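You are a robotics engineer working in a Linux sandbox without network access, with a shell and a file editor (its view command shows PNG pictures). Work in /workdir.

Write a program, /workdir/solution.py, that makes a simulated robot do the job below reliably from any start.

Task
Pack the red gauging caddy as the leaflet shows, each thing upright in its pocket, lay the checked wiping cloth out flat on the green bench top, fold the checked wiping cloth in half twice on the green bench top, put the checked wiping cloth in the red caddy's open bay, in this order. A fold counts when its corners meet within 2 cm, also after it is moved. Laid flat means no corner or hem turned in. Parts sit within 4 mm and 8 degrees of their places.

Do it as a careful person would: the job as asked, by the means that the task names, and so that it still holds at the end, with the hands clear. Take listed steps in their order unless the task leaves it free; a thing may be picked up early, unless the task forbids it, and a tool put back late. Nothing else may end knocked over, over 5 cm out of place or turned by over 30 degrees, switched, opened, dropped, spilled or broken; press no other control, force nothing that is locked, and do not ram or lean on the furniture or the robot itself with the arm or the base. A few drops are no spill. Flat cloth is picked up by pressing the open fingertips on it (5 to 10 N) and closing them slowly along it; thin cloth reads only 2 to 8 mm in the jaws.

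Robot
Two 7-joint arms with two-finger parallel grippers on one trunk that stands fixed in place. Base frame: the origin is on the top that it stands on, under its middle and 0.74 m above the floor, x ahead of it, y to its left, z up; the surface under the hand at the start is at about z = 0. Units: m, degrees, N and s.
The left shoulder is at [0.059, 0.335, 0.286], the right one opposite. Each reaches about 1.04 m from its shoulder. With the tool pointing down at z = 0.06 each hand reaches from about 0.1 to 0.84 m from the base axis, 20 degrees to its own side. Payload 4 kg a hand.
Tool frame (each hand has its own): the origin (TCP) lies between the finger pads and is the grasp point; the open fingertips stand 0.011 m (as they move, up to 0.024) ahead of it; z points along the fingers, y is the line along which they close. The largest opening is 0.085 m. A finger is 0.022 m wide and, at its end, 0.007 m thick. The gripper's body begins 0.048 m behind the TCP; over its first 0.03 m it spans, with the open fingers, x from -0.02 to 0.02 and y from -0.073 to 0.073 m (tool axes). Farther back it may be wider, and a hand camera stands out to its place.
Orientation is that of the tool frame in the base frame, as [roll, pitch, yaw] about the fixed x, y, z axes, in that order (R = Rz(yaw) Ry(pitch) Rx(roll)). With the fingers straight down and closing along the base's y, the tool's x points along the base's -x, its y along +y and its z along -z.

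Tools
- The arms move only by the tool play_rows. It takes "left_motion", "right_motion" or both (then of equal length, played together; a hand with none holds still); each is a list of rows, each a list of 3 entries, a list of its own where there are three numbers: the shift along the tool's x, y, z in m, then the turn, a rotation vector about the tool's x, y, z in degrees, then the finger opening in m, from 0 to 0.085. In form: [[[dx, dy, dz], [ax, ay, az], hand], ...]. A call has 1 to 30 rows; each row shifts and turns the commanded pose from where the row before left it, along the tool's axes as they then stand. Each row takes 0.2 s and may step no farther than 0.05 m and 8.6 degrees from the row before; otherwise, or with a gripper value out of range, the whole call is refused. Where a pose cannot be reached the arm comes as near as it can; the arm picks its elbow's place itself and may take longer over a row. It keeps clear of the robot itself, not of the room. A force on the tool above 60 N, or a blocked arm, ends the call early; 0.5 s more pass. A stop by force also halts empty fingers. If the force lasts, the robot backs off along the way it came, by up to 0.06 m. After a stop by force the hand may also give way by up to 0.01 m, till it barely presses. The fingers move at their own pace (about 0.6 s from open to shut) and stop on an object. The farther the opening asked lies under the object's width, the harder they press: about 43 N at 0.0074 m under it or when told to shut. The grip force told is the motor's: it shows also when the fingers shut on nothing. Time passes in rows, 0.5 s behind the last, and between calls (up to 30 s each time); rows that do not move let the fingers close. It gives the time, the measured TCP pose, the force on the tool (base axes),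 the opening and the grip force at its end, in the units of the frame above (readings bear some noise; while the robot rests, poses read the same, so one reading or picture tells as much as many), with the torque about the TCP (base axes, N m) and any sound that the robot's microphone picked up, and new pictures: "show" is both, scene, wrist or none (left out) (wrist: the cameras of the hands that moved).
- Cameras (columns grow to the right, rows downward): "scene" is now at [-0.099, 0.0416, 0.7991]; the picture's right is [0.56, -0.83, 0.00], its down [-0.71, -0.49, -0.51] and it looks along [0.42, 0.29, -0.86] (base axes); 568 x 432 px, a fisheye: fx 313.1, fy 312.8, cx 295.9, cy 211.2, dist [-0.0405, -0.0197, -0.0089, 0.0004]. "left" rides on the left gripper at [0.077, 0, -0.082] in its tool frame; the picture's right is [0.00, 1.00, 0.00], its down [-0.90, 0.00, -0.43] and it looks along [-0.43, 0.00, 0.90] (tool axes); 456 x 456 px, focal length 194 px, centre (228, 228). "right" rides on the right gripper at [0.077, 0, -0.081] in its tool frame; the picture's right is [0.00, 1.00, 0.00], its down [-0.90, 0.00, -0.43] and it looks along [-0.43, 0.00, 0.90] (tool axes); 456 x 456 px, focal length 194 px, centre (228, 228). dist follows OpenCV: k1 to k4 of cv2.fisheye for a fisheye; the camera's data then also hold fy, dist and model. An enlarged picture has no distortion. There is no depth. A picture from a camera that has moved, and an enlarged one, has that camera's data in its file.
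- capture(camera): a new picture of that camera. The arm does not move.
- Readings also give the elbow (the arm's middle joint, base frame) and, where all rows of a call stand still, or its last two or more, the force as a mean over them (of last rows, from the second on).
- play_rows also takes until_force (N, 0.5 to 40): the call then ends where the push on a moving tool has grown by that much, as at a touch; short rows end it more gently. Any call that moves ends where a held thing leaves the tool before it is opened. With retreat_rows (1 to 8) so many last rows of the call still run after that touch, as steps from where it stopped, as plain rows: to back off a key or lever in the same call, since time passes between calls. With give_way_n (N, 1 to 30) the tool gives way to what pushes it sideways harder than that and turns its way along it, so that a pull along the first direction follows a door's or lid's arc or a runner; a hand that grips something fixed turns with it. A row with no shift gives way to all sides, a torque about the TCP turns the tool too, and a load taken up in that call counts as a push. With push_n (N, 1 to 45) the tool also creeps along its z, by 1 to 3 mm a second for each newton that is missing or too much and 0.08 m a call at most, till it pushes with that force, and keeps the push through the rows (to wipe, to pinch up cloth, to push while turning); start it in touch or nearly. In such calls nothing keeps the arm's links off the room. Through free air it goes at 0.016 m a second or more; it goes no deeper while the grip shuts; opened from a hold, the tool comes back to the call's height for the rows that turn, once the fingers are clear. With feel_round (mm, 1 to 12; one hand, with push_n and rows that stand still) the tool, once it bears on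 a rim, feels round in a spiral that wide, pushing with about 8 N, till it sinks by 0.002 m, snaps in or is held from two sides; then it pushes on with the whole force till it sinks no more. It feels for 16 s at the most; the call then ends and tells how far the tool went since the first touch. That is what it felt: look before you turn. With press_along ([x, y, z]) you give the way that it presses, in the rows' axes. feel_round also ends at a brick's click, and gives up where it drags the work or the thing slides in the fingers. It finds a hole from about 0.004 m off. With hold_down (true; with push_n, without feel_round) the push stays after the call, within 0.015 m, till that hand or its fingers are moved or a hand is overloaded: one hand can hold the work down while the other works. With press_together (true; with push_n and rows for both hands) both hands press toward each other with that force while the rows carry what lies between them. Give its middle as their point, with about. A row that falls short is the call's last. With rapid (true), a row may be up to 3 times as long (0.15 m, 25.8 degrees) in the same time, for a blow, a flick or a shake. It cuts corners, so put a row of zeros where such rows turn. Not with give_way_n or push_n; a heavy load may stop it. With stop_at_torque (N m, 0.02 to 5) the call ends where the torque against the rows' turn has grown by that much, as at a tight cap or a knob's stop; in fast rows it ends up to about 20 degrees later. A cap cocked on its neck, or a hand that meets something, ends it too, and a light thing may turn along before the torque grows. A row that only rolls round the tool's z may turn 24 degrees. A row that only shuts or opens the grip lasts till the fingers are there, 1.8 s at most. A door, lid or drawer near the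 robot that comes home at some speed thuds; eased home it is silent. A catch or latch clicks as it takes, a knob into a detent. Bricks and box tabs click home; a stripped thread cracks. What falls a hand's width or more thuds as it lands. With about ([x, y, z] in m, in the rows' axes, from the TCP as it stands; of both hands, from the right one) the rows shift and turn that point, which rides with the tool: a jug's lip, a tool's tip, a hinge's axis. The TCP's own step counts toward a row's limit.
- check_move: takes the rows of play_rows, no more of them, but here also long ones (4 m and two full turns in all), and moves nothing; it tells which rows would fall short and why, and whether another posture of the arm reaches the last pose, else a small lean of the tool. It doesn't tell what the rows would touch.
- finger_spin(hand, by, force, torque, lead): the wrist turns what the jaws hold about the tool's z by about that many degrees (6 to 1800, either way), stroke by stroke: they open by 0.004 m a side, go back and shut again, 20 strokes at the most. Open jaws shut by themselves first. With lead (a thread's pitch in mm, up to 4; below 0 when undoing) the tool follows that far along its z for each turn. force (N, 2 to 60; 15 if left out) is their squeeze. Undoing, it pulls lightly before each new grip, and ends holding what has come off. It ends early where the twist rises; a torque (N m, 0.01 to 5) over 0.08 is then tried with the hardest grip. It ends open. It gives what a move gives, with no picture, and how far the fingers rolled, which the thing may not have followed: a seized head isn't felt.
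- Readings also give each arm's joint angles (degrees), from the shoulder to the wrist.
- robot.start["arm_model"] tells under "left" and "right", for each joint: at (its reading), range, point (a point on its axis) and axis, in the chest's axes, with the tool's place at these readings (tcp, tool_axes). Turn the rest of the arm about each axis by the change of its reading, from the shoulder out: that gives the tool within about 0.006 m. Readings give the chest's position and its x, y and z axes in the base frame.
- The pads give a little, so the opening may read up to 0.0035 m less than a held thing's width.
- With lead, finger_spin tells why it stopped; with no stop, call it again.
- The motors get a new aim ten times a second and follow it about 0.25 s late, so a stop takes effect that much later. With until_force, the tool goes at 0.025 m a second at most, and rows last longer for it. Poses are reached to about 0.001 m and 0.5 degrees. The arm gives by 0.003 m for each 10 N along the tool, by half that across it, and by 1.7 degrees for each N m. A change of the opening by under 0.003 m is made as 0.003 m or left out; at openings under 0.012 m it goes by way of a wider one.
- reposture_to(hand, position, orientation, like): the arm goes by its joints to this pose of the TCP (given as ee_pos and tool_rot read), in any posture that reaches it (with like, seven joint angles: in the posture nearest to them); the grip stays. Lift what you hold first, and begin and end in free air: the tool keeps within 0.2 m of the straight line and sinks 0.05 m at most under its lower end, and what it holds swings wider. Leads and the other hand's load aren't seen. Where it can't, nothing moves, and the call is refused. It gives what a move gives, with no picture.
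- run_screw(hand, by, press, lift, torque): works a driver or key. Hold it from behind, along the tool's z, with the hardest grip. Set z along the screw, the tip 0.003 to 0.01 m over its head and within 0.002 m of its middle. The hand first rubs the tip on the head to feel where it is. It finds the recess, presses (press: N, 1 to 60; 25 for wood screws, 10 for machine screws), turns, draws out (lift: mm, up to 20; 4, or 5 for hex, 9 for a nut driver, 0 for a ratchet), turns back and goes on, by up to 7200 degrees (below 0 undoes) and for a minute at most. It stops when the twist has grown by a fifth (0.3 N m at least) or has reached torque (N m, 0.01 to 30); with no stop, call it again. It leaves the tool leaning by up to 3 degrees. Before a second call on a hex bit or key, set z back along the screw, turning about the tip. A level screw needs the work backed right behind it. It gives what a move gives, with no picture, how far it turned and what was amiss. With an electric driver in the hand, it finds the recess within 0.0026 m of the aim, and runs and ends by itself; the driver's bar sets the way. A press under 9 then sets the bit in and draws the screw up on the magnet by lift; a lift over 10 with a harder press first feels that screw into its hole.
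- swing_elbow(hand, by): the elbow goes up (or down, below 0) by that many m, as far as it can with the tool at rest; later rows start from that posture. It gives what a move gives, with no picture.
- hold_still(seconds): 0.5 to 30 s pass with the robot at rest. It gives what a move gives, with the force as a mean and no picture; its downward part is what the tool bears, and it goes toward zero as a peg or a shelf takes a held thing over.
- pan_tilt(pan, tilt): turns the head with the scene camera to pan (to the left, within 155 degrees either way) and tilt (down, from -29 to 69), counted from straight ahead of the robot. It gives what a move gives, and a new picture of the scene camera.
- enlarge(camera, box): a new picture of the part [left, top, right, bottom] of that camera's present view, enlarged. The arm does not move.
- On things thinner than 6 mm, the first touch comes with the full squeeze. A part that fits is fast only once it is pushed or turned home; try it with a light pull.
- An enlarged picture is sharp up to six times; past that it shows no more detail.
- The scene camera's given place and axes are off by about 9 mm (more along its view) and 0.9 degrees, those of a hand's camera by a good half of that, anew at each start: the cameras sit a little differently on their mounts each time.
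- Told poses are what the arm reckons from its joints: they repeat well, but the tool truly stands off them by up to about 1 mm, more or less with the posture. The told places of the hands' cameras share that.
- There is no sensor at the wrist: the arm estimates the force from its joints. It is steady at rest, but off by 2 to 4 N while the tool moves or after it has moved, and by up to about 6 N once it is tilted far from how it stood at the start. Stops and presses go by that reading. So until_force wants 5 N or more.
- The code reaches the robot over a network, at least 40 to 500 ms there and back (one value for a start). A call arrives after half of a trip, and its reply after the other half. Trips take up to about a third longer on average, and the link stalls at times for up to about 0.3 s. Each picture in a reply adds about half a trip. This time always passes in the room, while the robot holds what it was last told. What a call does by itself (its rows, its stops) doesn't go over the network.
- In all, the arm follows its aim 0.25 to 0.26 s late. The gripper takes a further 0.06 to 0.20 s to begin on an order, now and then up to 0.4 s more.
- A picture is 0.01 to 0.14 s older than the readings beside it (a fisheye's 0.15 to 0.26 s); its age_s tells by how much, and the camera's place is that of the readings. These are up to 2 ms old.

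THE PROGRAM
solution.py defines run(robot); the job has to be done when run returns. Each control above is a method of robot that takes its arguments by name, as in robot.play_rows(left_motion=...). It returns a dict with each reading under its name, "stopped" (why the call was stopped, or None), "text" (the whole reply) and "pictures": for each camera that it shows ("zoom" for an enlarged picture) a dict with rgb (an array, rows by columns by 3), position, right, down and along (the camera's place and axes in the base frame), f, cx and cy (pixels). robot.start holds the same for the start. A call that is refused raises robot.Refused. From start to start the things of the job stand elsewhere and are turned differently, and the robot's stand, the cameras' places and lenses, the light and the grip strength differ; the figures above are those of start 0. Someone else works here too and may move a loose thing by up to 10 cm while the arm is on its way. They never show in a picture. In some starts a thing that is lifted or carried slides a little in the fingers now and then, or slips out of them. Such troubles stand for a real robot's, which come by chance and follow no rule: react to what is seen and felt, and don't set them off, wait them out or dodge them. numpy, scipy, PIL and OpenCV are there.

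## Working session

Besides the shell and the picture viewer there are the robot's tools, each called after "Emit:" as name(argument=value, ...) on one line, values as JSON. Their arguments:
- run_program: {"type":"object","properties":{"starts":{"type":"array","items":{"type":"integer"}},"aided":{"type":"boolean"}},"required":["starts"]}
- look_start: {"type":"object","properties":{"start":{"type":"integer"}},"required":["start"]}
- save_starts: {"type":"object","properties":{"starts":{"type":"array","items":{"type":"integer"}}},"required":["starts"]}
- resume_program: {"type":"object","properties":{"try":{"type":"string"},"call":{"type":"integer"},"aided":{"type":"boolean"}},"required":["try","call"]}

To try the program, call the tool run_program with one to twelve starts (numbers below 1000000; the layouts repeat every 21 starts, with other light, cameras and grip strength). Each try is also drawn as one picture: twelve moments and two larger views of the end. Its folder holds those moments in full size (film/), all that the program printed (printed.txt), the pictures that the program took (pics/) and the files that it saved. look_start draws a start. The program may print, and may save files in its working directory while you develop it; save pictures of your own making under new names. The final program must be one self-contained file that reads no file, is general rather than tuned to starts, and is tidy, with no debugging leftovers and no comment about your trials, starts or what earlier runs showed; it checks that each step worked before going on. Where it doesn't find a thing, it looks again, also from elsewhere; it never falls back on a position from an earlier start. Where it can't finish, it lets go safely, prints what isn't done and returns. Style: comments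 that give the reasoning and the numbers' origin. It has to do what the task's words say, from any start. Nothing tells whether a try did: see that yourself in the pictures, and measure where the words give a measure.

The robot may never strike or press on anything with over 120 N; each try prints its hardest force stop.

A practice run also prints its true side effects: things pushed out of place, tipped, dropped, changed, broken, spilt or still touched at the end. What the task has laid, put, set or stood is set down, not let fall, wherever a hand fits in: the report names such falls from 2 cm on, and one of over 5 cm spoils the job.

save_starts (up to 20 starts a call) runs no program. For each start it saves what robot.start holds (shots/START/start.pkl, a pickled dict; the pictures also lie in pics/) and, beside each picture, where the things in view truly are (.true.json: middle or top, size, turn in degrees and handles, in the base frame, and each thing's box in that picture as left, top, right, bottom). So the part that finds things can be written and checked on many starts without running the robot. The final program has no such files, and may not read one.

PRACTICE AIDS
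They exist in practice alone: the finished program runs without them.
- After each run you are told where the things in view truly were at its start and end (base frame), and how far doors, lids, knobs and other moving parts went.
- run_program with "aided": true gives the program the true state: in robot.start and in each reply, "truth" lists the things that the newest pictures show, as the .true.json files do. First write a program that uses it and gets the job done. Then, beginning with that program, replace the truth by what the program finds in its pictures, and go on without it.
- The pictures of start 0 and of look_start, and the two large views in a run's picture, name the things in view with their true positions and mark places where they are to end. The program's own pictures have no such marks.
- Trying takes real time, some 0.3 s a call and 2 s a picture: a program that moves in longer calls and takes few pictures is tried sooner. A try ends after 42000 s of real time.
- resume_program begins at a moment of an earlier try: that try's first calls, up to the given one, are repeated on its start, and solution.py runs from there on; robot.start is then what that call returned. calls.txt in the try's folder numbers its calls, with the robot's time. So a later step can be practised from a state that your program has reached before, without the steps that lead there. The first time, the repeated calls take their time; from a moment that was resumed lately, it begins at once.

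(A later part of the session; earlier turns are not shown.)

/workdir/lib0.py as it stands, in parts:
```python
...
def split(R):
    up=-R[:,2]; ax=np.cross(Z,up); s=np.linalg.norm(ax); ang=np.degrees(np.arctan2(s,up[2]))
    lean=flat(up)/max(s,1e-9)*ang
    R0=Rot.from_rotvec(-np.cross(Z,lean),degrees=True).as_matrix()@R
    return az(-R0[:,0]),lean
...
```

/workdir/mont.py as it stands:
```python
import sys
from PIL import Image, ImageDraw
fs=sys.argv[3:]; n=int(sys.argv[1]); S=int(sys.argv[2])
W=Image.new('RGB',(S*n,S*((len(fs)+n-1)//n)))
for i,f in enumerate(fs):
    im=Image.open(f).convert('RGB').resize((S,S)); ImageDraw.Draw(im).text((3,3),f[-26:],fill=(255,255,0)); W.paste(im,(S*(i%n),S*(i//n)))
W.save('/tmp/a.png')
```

```bash
cd /workdir; cat > t61.py <<'EOF'
import sys, glob, os, re
from PIL import Image, ImageDraw
batch=sys.argv[1]; starts=sys.argv[2:]
S=250
rows=[]
for s in starts:
    d=f'runs/{batch}_start{s}/pics'
    fs=sorted(glob.glob(d+'/*.png'), key=lambda f:int(os.path.basename(f).split('_')[0]))
    names=[os.path.basename(f) for f in fs]
    kinds=[n.split('_')[1][:-4] for n in names]
    zooms=[i for i in range(1,len(fs)) if kinds[i]=='zoom']
    lastright=max(i for i,k in enumerate(kinds) if k=='right')
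    i=lastright
    while kinds[i] in('right','zoom'): i-=1
    before=[z for z in zooms if z<=i+1 and kinds[z-1]=='left']
    rows.append([(s,fs[z]) for z in before[-7:-1]])
im=Image.new('RGB',(S*6,S*len(rows)))
for r,row in enumerate(rows):
    for c,(s,f) in enumerate(row):
        p=Image.open(f).convert('RGB'); p.thumbnail((S,S)); im.paste(p,(c*S,r*S))
        ImageDraw.Draw(im).text((c*S+3,r*S+3),f'{s} {os.path.basename(f)}',fill='yellow')
im.save(f'/tmp/a.png')
EOF
python t61.py 064 213 216 217 220 222 223
for s in 213 214 215 216 217 218 219 220 221 222 223 224; do echo $s $(grep -c hold_still runs/064_start$s/calls.txt) $(grep -c enlarge runs/064_start$s/calls.txt) $(ls runs/064_start$s/pics | grep -c scene.png); done; grep -n "class ClothView" -A60 src/p4.py | head -120
```

```text
213 0 57 4
214 0 58 4
215 0 59 4
216 0 57 4
217 0 64 6
218 0 59 4
219 0 58 4
220 0 57 4
221 0 63 6
222 0 56 4
223 0 57 4
224 0 56 4
50:class ClothView(TopView):
51-    """A view of the cloth from above. Its outline is traced only where it borders
52-    on the bench top: the floor and the leaflet are too like it in colour."""
53-
54-    def __init__(self, picture, centre, room, half=0.3, cell=0.001):
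55-        super().__init__(picture, centre, half, cell, height=0.003)
56-        self.bench_top = room.bench
57-        box = block(CADDY_SIZE) + 0.003 * np.sign(block(CADDY_SIZE))
58-        hidden = self.silhouette(room.caddy.world(box)) | self.grown(self.silhouette(room.leaflet.world(LEAFLET)), 0.02)
59-        for side in (-1, 1):
60-            finger = block((0.03, 0.036, 0.05)) + [0, side * 0.056, -0.035] - CAMERA_AT
61-            hidden |= self.silhouette(self.eye + finger @ picture.carrier.T)
62-        # Where a bright picture clips the bench's green, its red is still under the cloth's.
63-        # So it is on the thin rims of the blue checks, whose blue clips first.
64-        red, green, blue = np.moveaxis(cv2.GaussianBlur(self.rgb, (0, 0), 1.0), -1, 0)
65-        lit = self.seen & (self.warm < 0.15) & (self.light > -1.3)
66-        self.top = lit & np.where(green > 249, red < 248, (self.green > 0.065) & (blue < 250))
67-        self.top &= (green <= 249) | self.opened(self.top, 0.006)
68-        plain = lit & ~self.top & ~hidden
69-        plain &= self.grid @ room.bench.v < room.bench.edge - 0.003
70-        self.blue = -self.warm
71-        self.mask = np.zeros_like(plain)
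72-        # The cloth is the patch with stripes, which make its blueness vary.
73-        for blob in self.blobs(self.opened(self.closed(plain, 0.003), 0.008), 0.004):
74-            inside = cv2.fillPoly(np.zeros(plain.shape, np.uint8), [blob.astype(np.int32)], 1) > 0
75-            if self.blue[inside].std() > 0.04:
76-                self.mask = ndimage.binary_fill_holes(self.closed(plain & self.grown(inside, 0.008), 0.014))
77-                break
78-        self.area = self.mask.sum() * cell ** 2
79-        self.outline = flat(self.grid[self.mask & self.grown(self.top & ~self.mask, 2 * cell)])
80-        self.middle = flat(self.grid[self.mask].mean(0)) if self.area else None
81-
82-    def bench_edge(self):
83-        """Where the green ends toward the free edge, in this view, or None."""
84-        bench, steps = self.bench_top, np.arange(-0.03, 0.03, self.cell)
85-        middle = self.grid.mean((0, 1)) @ bench.u
86-        lines = np.array([bench.at(middle + u, bench.edge) + np.outer(steps, bench.v)
87-                          for u in np.arange(-0.2, 0.2, 0.005)])
88-        green = self.read(self.top, lines)
89-        clean = (self.read(self.seen, lines).min(1) > 0.5) & (green[:, :8].min(1) > 0.5) & (green[:, -8:].max(1) < 0.5)
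90-        return bench.edge + steps[0] + np.median(green[clean].sum(1) - 0.5) * self.cell if clean.sum() > 10 else None
91-
92-    def beyond(self, place, size):
93-        """How far each point of the outline lies outside a rectangle."""
94-        return (abs(place.local(self.outline))[:, :2] - np.array(size) / 2).max(1)
95-
96-    def rectangle(self, size, yaws):
97-        """The rectangle that holds the whole outline and has most of it on its sides."""
98-        def score(place):
99-            out = self.beyond(place, size)
100-            return np.mean(1 / (1 + (out / 0.003) ** 2) - np.clip(out - 0.003, 0, 0.03) * 100)
101-
102-        starts = []
103-        for yaw in yaws:
104-            local = (self.outline @ yawed(yaw))[:, :2]
105-            ends = np.array([local.min(0) + np.array(size) / 2, local.max(0) - np.array(size) / 2])
106-            starts += [Place(yawed(yaw) @ [x, y, 0], yaw) for x in ends[:, 0] for y in ends[:, 1]]
107-        return climb(score, max(starts, key=score), 0.004, 0.0005)[0]
108-
109-    def sheet(self):
110-        """Where the cloth would lie if it were flat. Wrinkles draw it together, so
```

View /tmp/a.png

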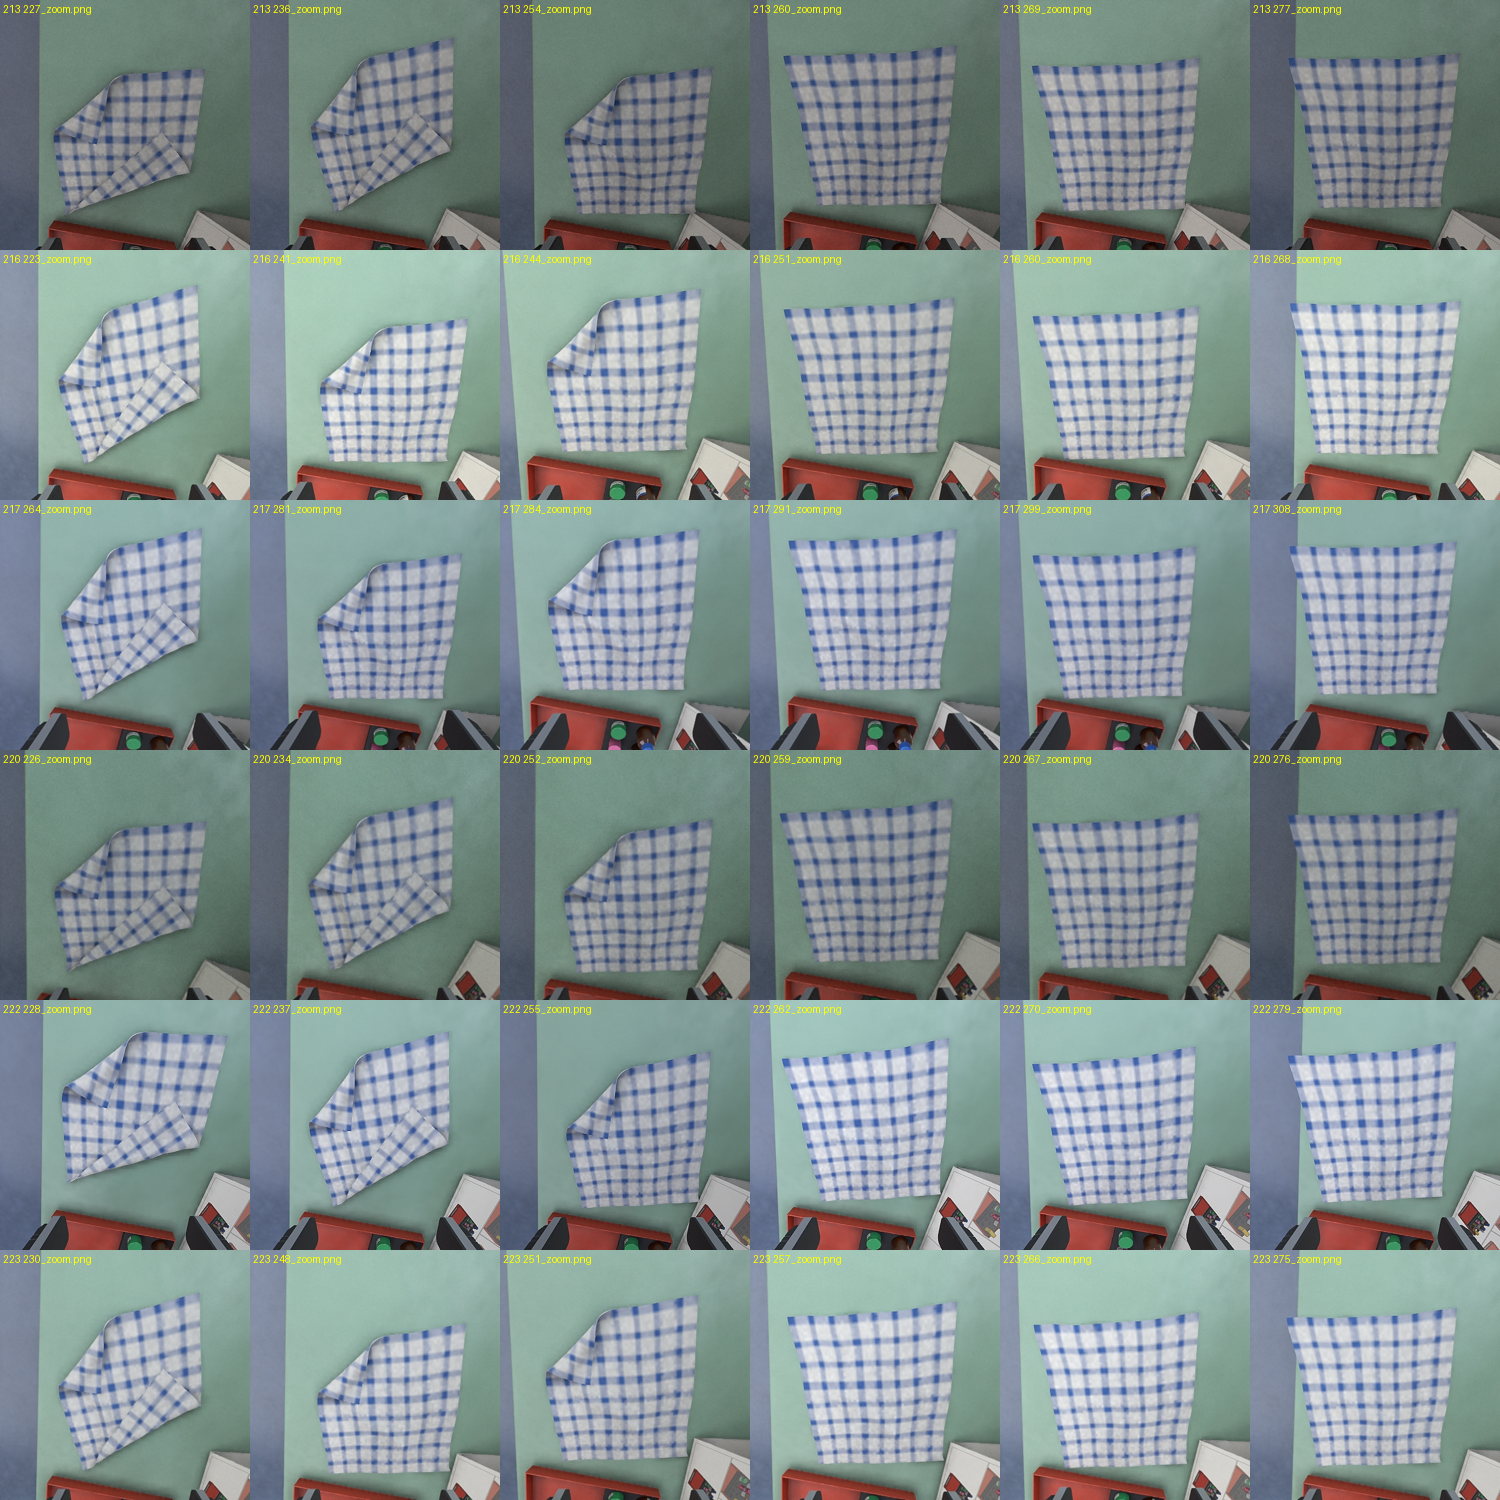

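```bash
cd /workdir; for s in 217 221; do ls runs/064_start$s/pics | grep png | sort -n | head -100 | tr '\n' ' '; echo; done; grep -n "def pack" -A75 src/p3.py | sed -n 1,170p
```

```text
000_left.png 000_right.png 000_scene.png 006_scene.png 007_scene.png 008_zoom.png 009_zoom.png 010_zoom.png 011_zoom.png 014_right.png 015_zoom.png 016_zoom.png 017_zoom.png 018_zoom.png 020_right.png 021_zoom.png 024_right.png 025_zoom.png 029_left.png 030_zoom.png 031_zoom.png 032_zoom.png 033_zoom.png 036_left.png 037_zoom.png 039_left.png 040_zoom.png 043_scene.png 044_zoom.png 045_zoom.png 049_left.png 050_zoom.png 058_left.png 060_zoom.png 066_left.png 067_zoom.png 071_left.png 072_zoom.png 081_left.png 082_zoom.png 088_left.png 089_zoom.png 094_right.png 095_zoom.png 104_right.png 105_zoom.png 111_right.png 112_zoom.png 117_left.png 118_zoom.png 126_left.png 127_zoom.png 142_scene.png 143_scene.png 144_zoom.png 145_zoom.png 147_left.png 148_zoom.png 150_left.png 151_zoom.png 155_left.png 156_zoom.png 163_left.png 164_zoom.png 170_left.png 171_zoom.png 174_left.png 175_zoom.png 183_left.png 184_zoom.png 190_left.png 191_zoom.png 194_left.png 195_zoom.png 203_left.png 204_zoom.png 209_left.png 210_zoom.png 214_left.png 215_zoom.png 222_left.png 223_zoom.png 229_left.png 230_zoom.png 233_left.png 234_zoom.png 242_left.png 243_zoom.png 248_left.png 249_zoom.png 251_left.png 252_zoom.png 254_left.png 255_zoom.png 263_left.png 264_zoom.png 280_left.png 281_zoom.png 283_left.png 284_zoom.png 
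000_left.png 000_right.png 000_scene.png 006_scene.png 007_scene.png 008_zoom.png 009_zoom.png 010_zoom.png 011_zoom.png 014_right.png 015_zoom.png 016_zoom.png 017_zoom.png 018_zoom.png 021_right.png 022_zoom.png 024_right.png 025_zoom.png 029_left.png 030_zoom.png 031_zoom.png 033_zoom.png 034_zoom.png 036_left.png 037_zoom.png 040_left.png 041_zoom.png 044_scene.png 045_zoom.png 046_zoom.png 050_left.png 051_zoom.png 060_left.png 061_zoom.png 067_left.png 068_zoom.png 072_left.png 073_zoom.png 082_left.png 083_zoom.png 089_left.png 090_zoom.png 100_left.png 101_zoom.png 109_left.png 110_zoom.png 116_left.png 117_zoom.png 122_left.png 123_zoom.png 134_scene.png 135_scene.png 136_zoom.png 137_zoom.png 139_left.png 140_zoom.png 143_left.png 144_zoom.png 149_left.png 150_zoom.png 158_left.png 159_zoom.png 166_left.png 167_zoom.png 170_left.png 171_zoom.png 179_left.png 180_zoom.png 186_left.png 187_zoom.png 190_left.png 191_zoom.png 199_left.png 200_zoom.png 205_left.png 206_zoom.png 210_left.png 211_zoom.png 219_left.png 220_zoom.png 227_left.png 228_zoom.png 231_left.png 232_zoom.png 240_left.png 241_zoom.png 248_left.png 249_zoom.png 251_left.png 252_zoom.png 254_left.png 255_zoom.png 263_left.png 264_zoom.png 280_left.png 281_zoom.png 283_left.png 284_zoom.png 290_left.png 291_zoom.png 
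851:    def pack_step(self, step):
852-        kind, failed, failed_pickups, mishaps, searches = POCKETS[step][0], [], [], 0, 0
853-        for _ in range(18):
854-            thing, grip = self.plan(step, failed)
855-            if thing is None:
856-                # A standing thing that offers no grip is first looked at afresh.
857-                failed, awkward = [], [thing for thing in self.room.things if thing.kind.upright is kind
858-                                       and not thing.packed and (thing.kind.fallen or searches)]
859-                searches = 0 if awkward else searches + 1
860-                if awkward:
861-                    self.make_way(awkward[0], failed_pickups)
862-                elif searches < 3:
863-                    self.find_again()
864-                else:
865-                    raise GiveUp("the %s was not found" % kind.name)
866-                continue
867-            searches = 0
868-            (lookout, _, _), rot = grip.approach(thing, grip.taking)
869-            self.travel(grip.hand, lookout, rot, OPEN)
870-            planned = thing.place.at
871-            if not self.confirm(thing, grip):
872-                # If it has been moved but is still in view, it is known anew by now.
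873-                if thing in self.room.things:
874-                    failed.append(grip)
875-                    self.find_again(thing)
876-            elif length(thing.place.at - planned) < 0.015:
877-                if (self.taking_gaps(thing, grip, [grip.taking])[0] < 0.001
878-                        or not self.arm_agrees(thing, grip, grip.pose(self.seat(step), grip.putting))):
879-                    failed.append(grip)
880-                elif self.move_thing(thing, grip, step, insist=mishaps > 0):
881-                    return
882-                else:
883-                    mishaps += 1
884-                    failed += [grip] * (mishaps > 1)
885-                    self.find_again(thing)
886-        raise GiveUp("the %s is not in its pocket" % kind.name)
887-
888:    def pack(self):
889-        self.survey(first=True)
890-        for step in range(len(POCKETS)):
891-            self.pack_step(step)
```

View /workdir/runs/064_start217/film.png

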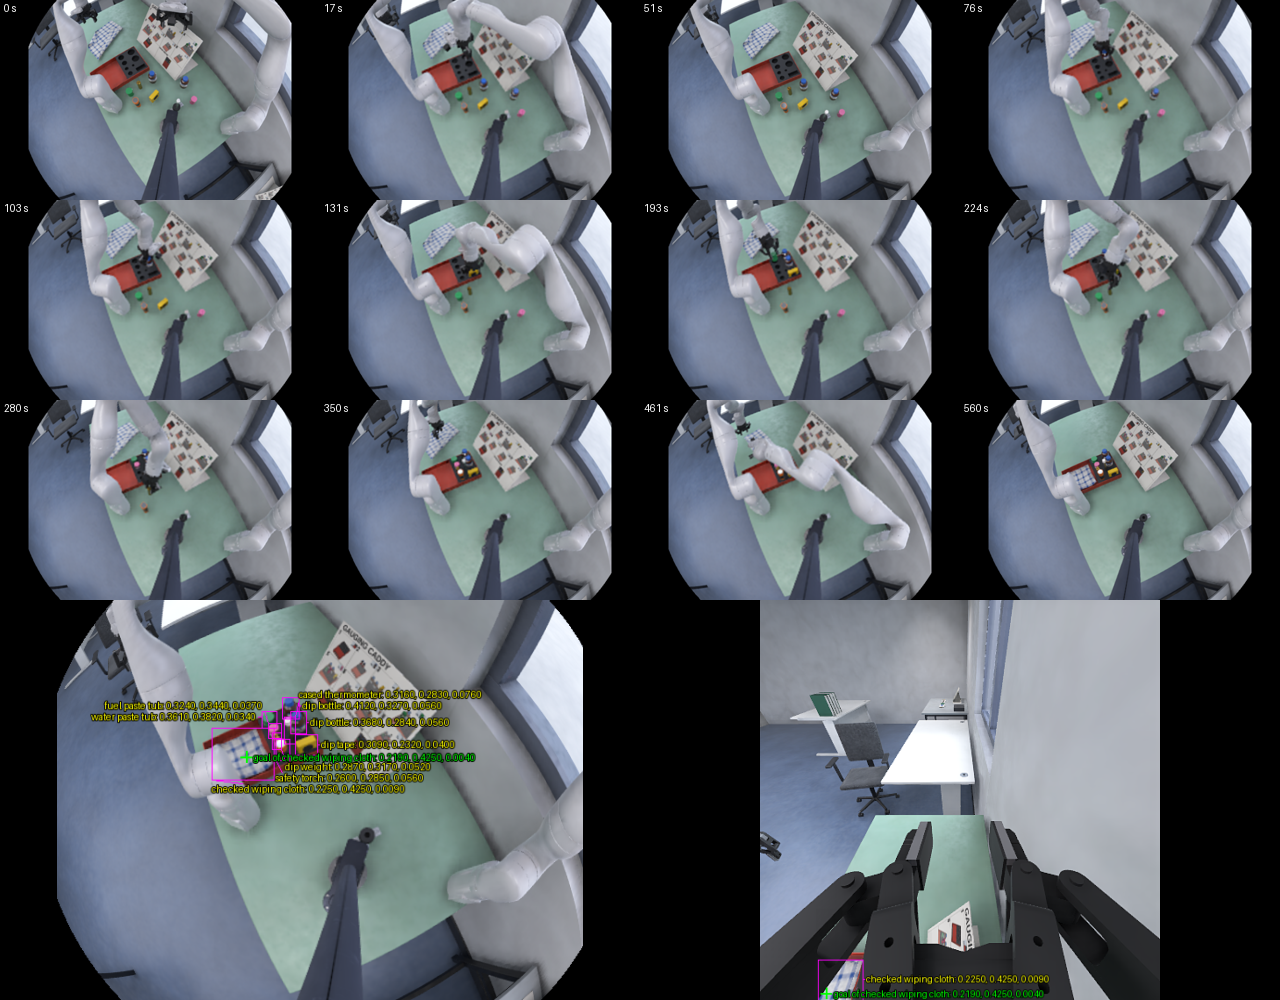

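View /workdir/runs/064_start221/film.png

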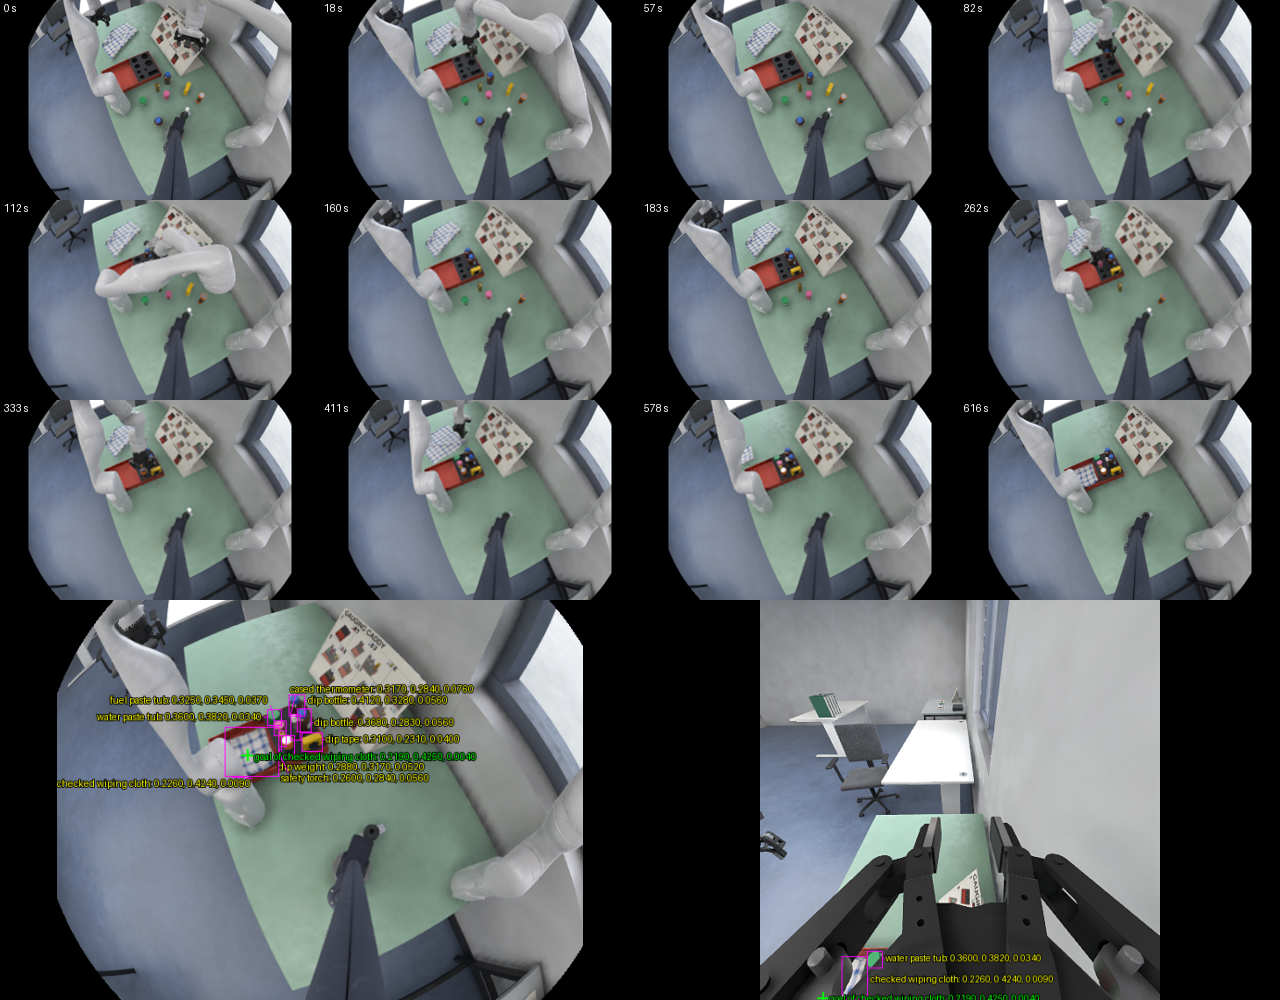

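```bash
cd /workdir; A=runs/064_start217/pics; B=runs/064_start221/pics; python mont.py 6 260 $A/117_left.png $A/126_left.png $A/127_zoom.png $A/142_scene.png $A/147_left.png $A/156_zoom.png $B/122_left.png $B/123_zoom.png $B/134_scene.png $B/139_left.png $B/143_left.png $B/150_zoom.png; sed -n 103,132p runs/064_start217/calls.txt | tr '\n' ';'; echo; sed -n 100,125p runs/064_start221/calls.txt | tr '\n' ';'; grep -n "def move_thing" -A75 src/p3.py
```

```text
103 149.6 s play_rows;104 151.4 s play_rows;105 155.4 s play_rows;106 155.5 s capture;107 155.7 s enlarge;108 157.0 s play_rows;109 158.8 s play_rows;110 176.0 s play_rows;111 192.8 s play_rows;112 193.8 s play_rows;113 198.1 s play_rows;114 203.4 s play_rows;115 204.8 s play_rows;116 206.2 s play_rows;117 211.3 s play_rows;118 211.4 s capture;119 211.8 s capture;120 211.9 s enlarge;121 212.3 s enlarge;122 217.8 s play_rows;123 217.9 s capture;124 218.1 s enlarge;125 220.9 s play_rows;126 221.0 s capture;127 221.1 s enlarge;128 221.9 s check_move;129 223.9 s play_rows;130 224.0 s capture;131 224.2 s enlarge;132 224.5 s check_move;
100 166.0 s play_rows;101 166.2 s capture;102 166.6 s enlarge;103 167.0 s check_move;104 168.5 s play_rows;105 170.3 s play_rows;106 172.2 s play_rows;107 173.6 s play_rows;108 175.3 s play_rows;109 177.0 s play_rows;110 182.5 s play_rows;111 182.7 s capture;112 183.3 s capture;113 183.6 s enlarge;114 184.1 s enlarge;115 190.4 s play_rows;116 190.6 s capture;117 190.9 s enlarge;118 194.5 s play_rows;119 194.7 s capture;120 195.0 s enlarge;121 203.6 s play_rows;122 203.9 s check_move;123 209.4 s play_rows;124 209.6 s capture;125 210.0 s enlarge;694:    def move_thing(self, thing, grip, step, insist):
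695-        """From over the measured thing to its pocket. False where it must be tried anew."""
696-        if not self.take(thing, grip):
697-            return False
698-        if not (self.carry(thing, grip, grip.pose(self.seat(step), grip.putting))
699-                and (self.see_caddy(grip.hand, 0.015) or insist) and self.put_in(grip, step)):
700-            self.set_down(thing, grip, grip.on(thing))
701-            return False
702-        self.let_go(grip, thing.kind)
703-        thing.place, thing.packed = Place(self.seat(step), self.room.caddy.yaw), True
704-        for turn in (180, 100, 260):
705-            if self.is_seated(grip.hand, step):
706-                return True
707-            self.go_to_look(grip.hand, *self.viewpoint(grip.hand, thing.place.at, 0.3, turn))
708-        # The hand has felt it go in, so it counts as packed unless it turns up elsewhere.
709-        self.find_again(thing)
710-        lost = thing.kind in self.missing()
711-        self.room.things += [thing] * lost
712-        return lost
713-
714-    def pickups(self, thing):
715-        """The grips on a thing that have room, best first, each with whether a quarter turn
716-        of the hand then stands it up. For that the hand must lean toward a fallen thing's
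717-        top; the others serve to take it, as it rests, to where there is room. As a last
718-        resort the jaws come down askew, 0.01 wider, and turn it straight as they shut."""
719-        kind, found = thing.kind, []
720-        (tip, across), size = kind.grips[0], kind.upright.height
721-        if kind.fallen:
722-            holds = [(turn, skew, across, shift * size) for turn in (0, 180) for skew in (0, 22, -22)
723-                     for shift in (0, -0.25, 0.2, -0.42)]
724-            holds += [(turn, 0, size, -0.05 * size) for turn in (90, 270) if size < OPEN - 0.016]
725-        else:
726-            holds = [(turn, 0, across, 0) for turn in (range(0, 360, 30) if kind.round else (90, 270))]
727-        tilts = TILTS + (7, -7, 34, -34, 52, -52)
728-        for hand, (turn, skew, width, shift), tilt in itertools.product(HANDS, holds, tilts):
729-            rights = kind.fallen and shift == skew == 0 and tilt * towards(turn)[0] > 10
730-            for slack in (0.008, 0.004):
731-                grip = Grip(hand, tip, width, slack + 0.005 * bool(skew), tilt, thing.place.yaw + turn + skew,
732-                            shift=shift)
733-                gap = self.taking_gaps(thing, grip, [grip.taking])[0]
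734-                if gap > 0.001 and grip.opening <= OPEN:
735-                    grip.merit = (min(gap, 0.012) + slack / 2 - 0.1 * crowding(hand, thing.place.at)
736-                                  - 0.0005 * abs(skew)
737-                                  + (0.015 if rights else -0.0001 * abs(tilt) - 0.1 * abs(shift)))
738-                    found.append((grip, rights))
739-                    break
740-        return sorted(found, key=lambda option: -option[0].merit)
741-
742-    def free_spots(self, near):
743-        """Places on the bare bench top with their merit: room all round and a short way.
744-        They had best lie clear of the tall leaflet, and ahead of the trunk: behind it
745-        the arm's first joint nears its stop."""
746-        for hand in HANDS:
747-            self.park(hand)
748-        view = TopView(self.rig.look("scene"), near, 0.5, 0.004)
749-        room_round = ndimage.distance_transform_edt(view.closed(view.bench(), 0.008))[::10, ::10] * view.cell
750-        spots = [(spot, min(free, 0.09) - 0.1 * length(spot - near) + 0.3 * min(self.room.leaflet_gap(spot), 0.12)
751-                  + 0.4 * min(spot[0], 0.1))
752-                 for spot, free in zip(view.grid[::10, ::10].reshape(-1, 3), room_round.ravel())
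753-                 if free > 0.04 and min(length(flat(spot - base)) for base in (POLE_AXIS, *SHOULDER.values())) > 0.17]
754-        return sorted(spots, key=lambda spot: -spot[1])[:60]
755-
756-    def landings(self, thing, grip, rights, spots):
757-        """Up to three poses, each with its spot, that leave a thing standing, or lying
758-        so that it can be stood up next."""
759-        kind, hand, found = thing.kind, grip.hand, []
760-        start = grip.on(thing)
761-        point, rot = thing.place.local(start[0]), yawed(-thing.place.yaw) @ start[1]
762-        if rights:
763-            point, rot = (point - kind.foot) @ kind.turn, kind.turn.T @ rot
764-        for (spot, merit), yaw in itertools.product(spots, range(0, 360, 30)):
765-            at, turned = spot + yawed(yaw) @ point, yawed(yaw) @ rot
766-            twist = abs(wrist_turn(hand, at, heading_and_lean(turned)[0]) - 180)
767-            if twist < (100 if rights else 140) and all(in_reach(hand, at + UP * up, turned)
768-                                                        for up in (0, CARRY_HEIGHT)):
769-                found.append((merit - 0.0002 * twist - 0.5 * crowding(hand, at), (at, turned), Place(spot, yaw)))
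```

View /tmp/a.png

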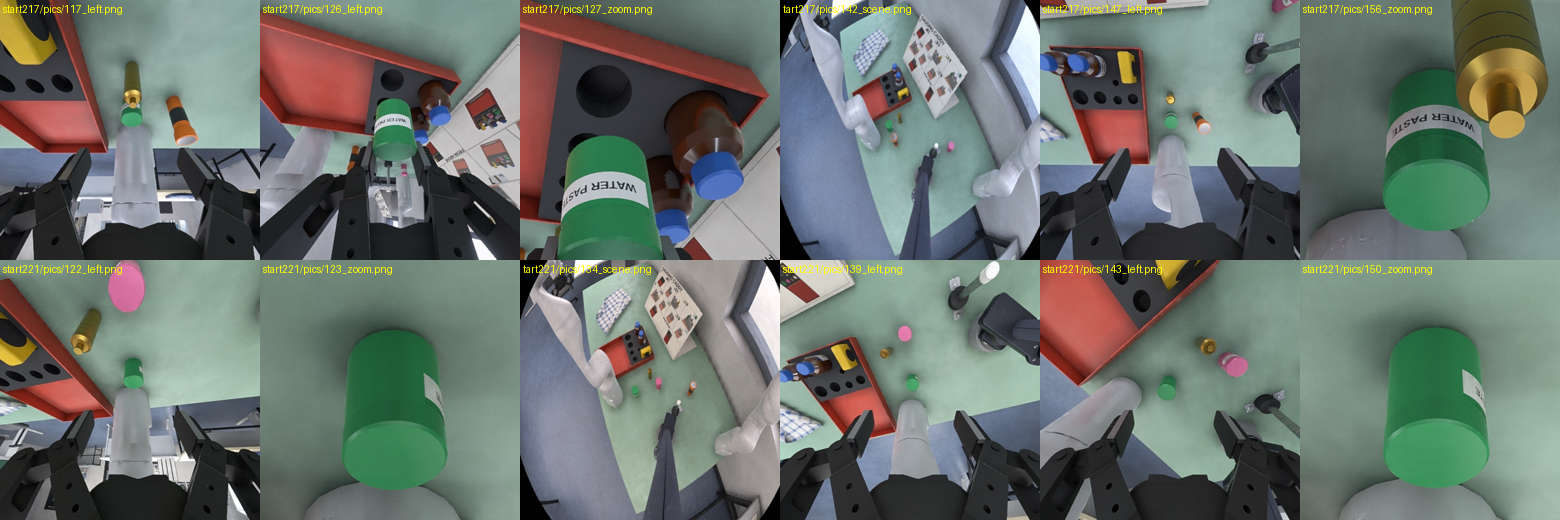

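```bash
cd /workdir; sed -n 505,693p src/p3.py
```

```text
    def grips(self, thing, step):
        """The ways to move a thing to its pocket. Clearance counts up to 0.012;
        beyond that an upright hand, a free arm and short moves decide."""
        kind, seat, found = thing.kind, self.seat(step), []
        for hand, (rank, (tip, width)), tilt in itertools.product(HANDS, enumerate(kind.grips), TILTS):
            grip = Grip(hand, tip, width, 0.004, tilt)
            takes = puts = np.arange(0.0, 360.0, 15.0)
            if not kind.round:
                square = np.array([90, 270] if width < SLOT_LENGTH / 2 else [0, 180])
                takes, puts = thing.place.yaw + square, self.room.caddy.yaw + square

            def lowering(heading):
                point, rot = grip.pose(seat, heading)
                return [point + UP * CARRY_HEIGHT, point], rot

            # The fingertips end just over the block by design, so it is left out.
            put = self.rate(grip, puts, lowering, hand_balls(grip.opening), but=thing, caddy=False)
            turns = [np.array([wrist_turn(hand, at, heading) for heading in headings])
                     for at, headings in ((thing.place.at, takes), (seat, puts))]
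            cost = (0.002 * rank + 0.0001 * abs(tilt) + 0.002 * self.is_parked(hand)
                    + 0.1 * crowding(hand, thing.place.at)
                    + 0.00001 * (abs(turns[0][:, None] - turns[1][None]) + abs(turns[0][:, None] - 180)))
            for slack in (0.007, 0.004) if put.max() > 0 else ():
                gaps = np.minimum(self.taking_gaps(thing, Grip(hand, tip, width, slack, tilt), takes)[:, None], put)
                merit = np.where(gaps > 0.001, np.minimum(gaps, 0.012) + slack / 2 - cost, -1)
                for _ in range(2):
                    i, j = np.unravel_index(merit.argmax(), merit.shape)
                    if merit[i, j] > -1:
                        found.append(Grip(hand, tip, width, slack, tilt, takes[i], puts[j], merit[i, j]))
                    merit[abs(wrap(takes - takes[i])) < 50] = -1
        return found

    def carrying(self, thing, grip, start, goal):
        """The way from a pose to where the held thing hangs over its goal."""
        over = (goal[0] + UP * CARRY_HEIGHT, goal[1])
        return self.room.route(grip.hand, start, over, grip.loaded_balls(thing), but=thing)

    def arm_agrees(self, thing, grip, goal):
        """Whether the robot confirms the whole move, with 0.012 to spare toward its trunk."""
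        rig = self.rig
        points, rot = grip.approach(thing, grip.taking)
        lifted = points[-1] + UP * CARRY_HEIGHT
        way = self.room.route(grip.hand, rig.pose(grip.hand), (points[0], rot), hand_balls(OPEN))[::2]
        way += [(point, rot, None) for point in points + [lifted + unit(flat(POLE_AXIS - lifted)) * 0.012]]
        way += self.carrying(thing, grip, (lifted, rot), goal)[::2]
        return rig.can_follow(grip.hand, way + [(*goal, None)])

    def make_room_for(self, hand):
        self.park(OTHER[hand])
        if self.rig.is_twisted(hand):
            self.park(hand)

    def plan(self, step, failed):
        """The thing and the best grip for a step, unlike those that have failed."""
        options = [(thing, grip) for thing in self.room.things
                   if thing.kind is POCKETS[step][0] and not thing.packed for grip in self.grips(thing, step)]
        options.sort(key=lambda option: -option[1].merit)
        refused = list(failed)
        for hand in dict.fromkeys(grip.hand for _, grip in options):
            self.make_room_for(hand)
            for thing, grip in options:
                if grip.hand == hand and not any(map(grip.resembles, refused)):
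                    if self.arm_agrees(thing, grip, grip.pose(self.seat(step), grip.putting)):
                        return thing, grip
                    refused.append(grip)
        return None, None

    def confirm(self, thing, grip):
        """Look down from the hand: update the things around, and measure this one."""
        rig = self.rig
        wide = rig.look(grip.hand)
        view = TopView(wide, thing.place.at, 0.22, 0.001)
        self.observe(view, 0.8)
        if thing in self.room.things:
            close = rig.look_closely(grip.hand, wide, thing.place.world(rings((0.04, 0), (0.03, thing.kind.height))))
            middle = view.points(view.cells(thing.place.at + UP * thing.kind.height * 0.7))
            for place, share in self.spot(TopView(close, middle, 0.11, 0.0004), thing.kind, thing.place.at[2]):
                if share > 0.68 and length(place.at - thing.place.at) < 0.02:
                    thing.place = place
                    if not thing.kind.round:
                        grip.taking += wrap(4 * (place.yaw - grip.taking)) / 4
                    return True
        return False

    def holds(self, grip):
        """The pads give by up to 0.0035; empty jaws would close by the whole squeeze."""
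        return -0.005 < self.rig.width(grip.hand) - grip.width < 0.005

    def take(self, thing, grip):
        rig, hand = self.rig, grip.hand
        (_, over, point), rot = grip.approach(thing, grip.taking)
        rig.move(hand, [(over + UP * 0.01, rot, grip.opening), (over, rot, None), (over, rot, None)])
        rig.move(hand, [(point, rot, None)], step=0.02, until_force=6.0)
        if rig.is_at(hand, point, 0.004):
            rig.jaws(hand, [grip.width + 0.003, grip.width - SQUEEZE, grip.width - SQUEEZE])
            if self.holds(grip):
                self.held = (thing, grip)
                rig.move(hand, [(point + UP * 0.03, rot, None), (point + UP * CARRY_HEIGHT, rot, None)], step=0.025)
                return True
            rig.jaws(hand, [grip.opening] * 3)
        rig.rise(hand, over[2] + 0.03)
        return False

    def carry(self, thing, grip, goal):
        """Bring the held thing over its goal. A slide in the fingers may stop the
        move as a slip does; the jaws' width tells which it was."""
        rig, hand = self.rig, grip.hand
        for _ in range(3):
            if not self.holds(grip):
                return False
            way = self.carrying(thing, grip, rig.pose(hand), goal)
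            if LEFT_THE_TOOL not in (rig.move(hand, way, step=0.04) or ""):
                return self.holds(grip) and rig.is_at(hand, way[-1][0], 0.01) and rig.is_turned(hand, goal[1])
        return False

    def see_caddy(self, hand, span):
        """Measure the caddy's place anew from where the hand is; False if it is not there."""
        rig, room = self.rig, self.room
        around = room.caddy.world(BLOCK_MIDDLE + patch((-0.1, 0.1), (-0.08, 0.08), 0, 2))
        filled = sum(thing.packed for thing in room.things)
        caddy, agreeing = locate_caddy(rig.look_closely(hand, rig.look(hand), around), room.caddy, filled, span)
        # One picture is good to about 0.0015, so a smaller shift is no news.
        if agreeing > 0.25 and length(caddy.world(BLOCK_MIDDLE) - room.caddy.world(BLOCK_MIDDLE)) > 0.002:
            room.move_caddy(caddy)
        return agreeing > 0.25

    def find_again(self, doubtful=None):
        """After a mishap: the caddy and every loose thing, afresh."""
        room = self.room
        for hand in HANDS:
            self.park(hand)
        room.things = [thing for thing in room.things if thing is not doubtful]
        caddy = find_caddy(TopView(self.rig.look("scene"), room.caddy.at, 0.4, 0.0025))
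        if caddy and length(caddy.world(BLOCK_MIDDLE) - room.caddy.world(BLOCK_MIDDLE)) > 0.015:
            room.move_caddy(caddy)
            self.travel("left", *self.viewpoint("left", caddy.world(BLOCK_MIDDLE), 0.27), OPEN)
            self.see_caddy("left", 0.03)
        self.survey()

    def put_in(self, grip, step):
        """Lower the thing until it bears. The pockets have under 0.0005 of play, so
        where it lands on the rim the hand feels for the hole."""
        rig, hand = self.rig, grip.hand
        point, rot = grip.pose(self.seat(step), grip.putting)
        depth = BLOCK_TOP - POCKET_FLOOR

        def is_in():
            return rig.pose(hand)[0][2] - point[2] < depth / 2

        rig.move(hand, [(point + UP * (depth + 0.02), rot, None)], step=0.025)
        rig.move(hand, [(point - UP * 0.005, rot, None)], step=0.02, until_force=6.0)
        for spiral in (4, 8):
            if not is_in() and self.holds(grip):
                rig.jaws(hand, [rig.asked[hand]] * 3, push_n=12, feel_round=spiral,
                         press_along=(rot.T @ -UP).tolist())
        return is_in()

    def let_go(self, grip, kind):
        rig, hand = self.rig, grip.hand
        rig.jaws(hand, [grip.width + 0.008] * 3)
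        self.held = None
        point, rot = rig.pose(hand)
        clear = point + UP * (kind.height - grip.tip + 0.015)
        rig.move(hand, [(clear, rot, None), (clear + UP * 0.05, rot, OPEN)], step=0.025)

    def set_down(self, thing, grip, goal):
        """Set a thing that is still held down at a pose, or else where it was taken,
        and free the hand. A first touch in mid-air is the force reading's drift."""
        rig, hand = self.rig, grip.hand
        for pose in (goal, grip.on(thing)):
            level = pose[0][2]
            if self.holds(grip):
                rig.rise(hand, level + CARRY_HEIGHT)
            if self.carry(thing, grip, pose):
                break
        for _ in range(2):
            point = rig.pose(hand)[0]
            if self.holds(grip) and point[2] > level + 0.005:
                rig.move(hand, [(flat(point) + UP * (level - 0.005), None, None)], step=0.02, until_force=6.0)
        self.let_go(grip, thing.kind.upright)

    def is_seated(self, hand, step):
        """Whether the step's thing shows at its pocket's place, sunk to the floor."""
        rig, kind, seat = self.rig, POCKETS[step][0], self.seat(step)
        close = rig.look_closely(hand, rig.look(hand), seat + rings((0.04, 0.03), (0.03, kind.height)))
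        return any(share > 0.55 and length(place.at - seat) < 0.008 for place, share
                   in sightings(TopView(close, seat, 0.13, 0.0005, BLOCK_TOP), kind, POCKET_FLOOR, BLOCK_TOP))
```

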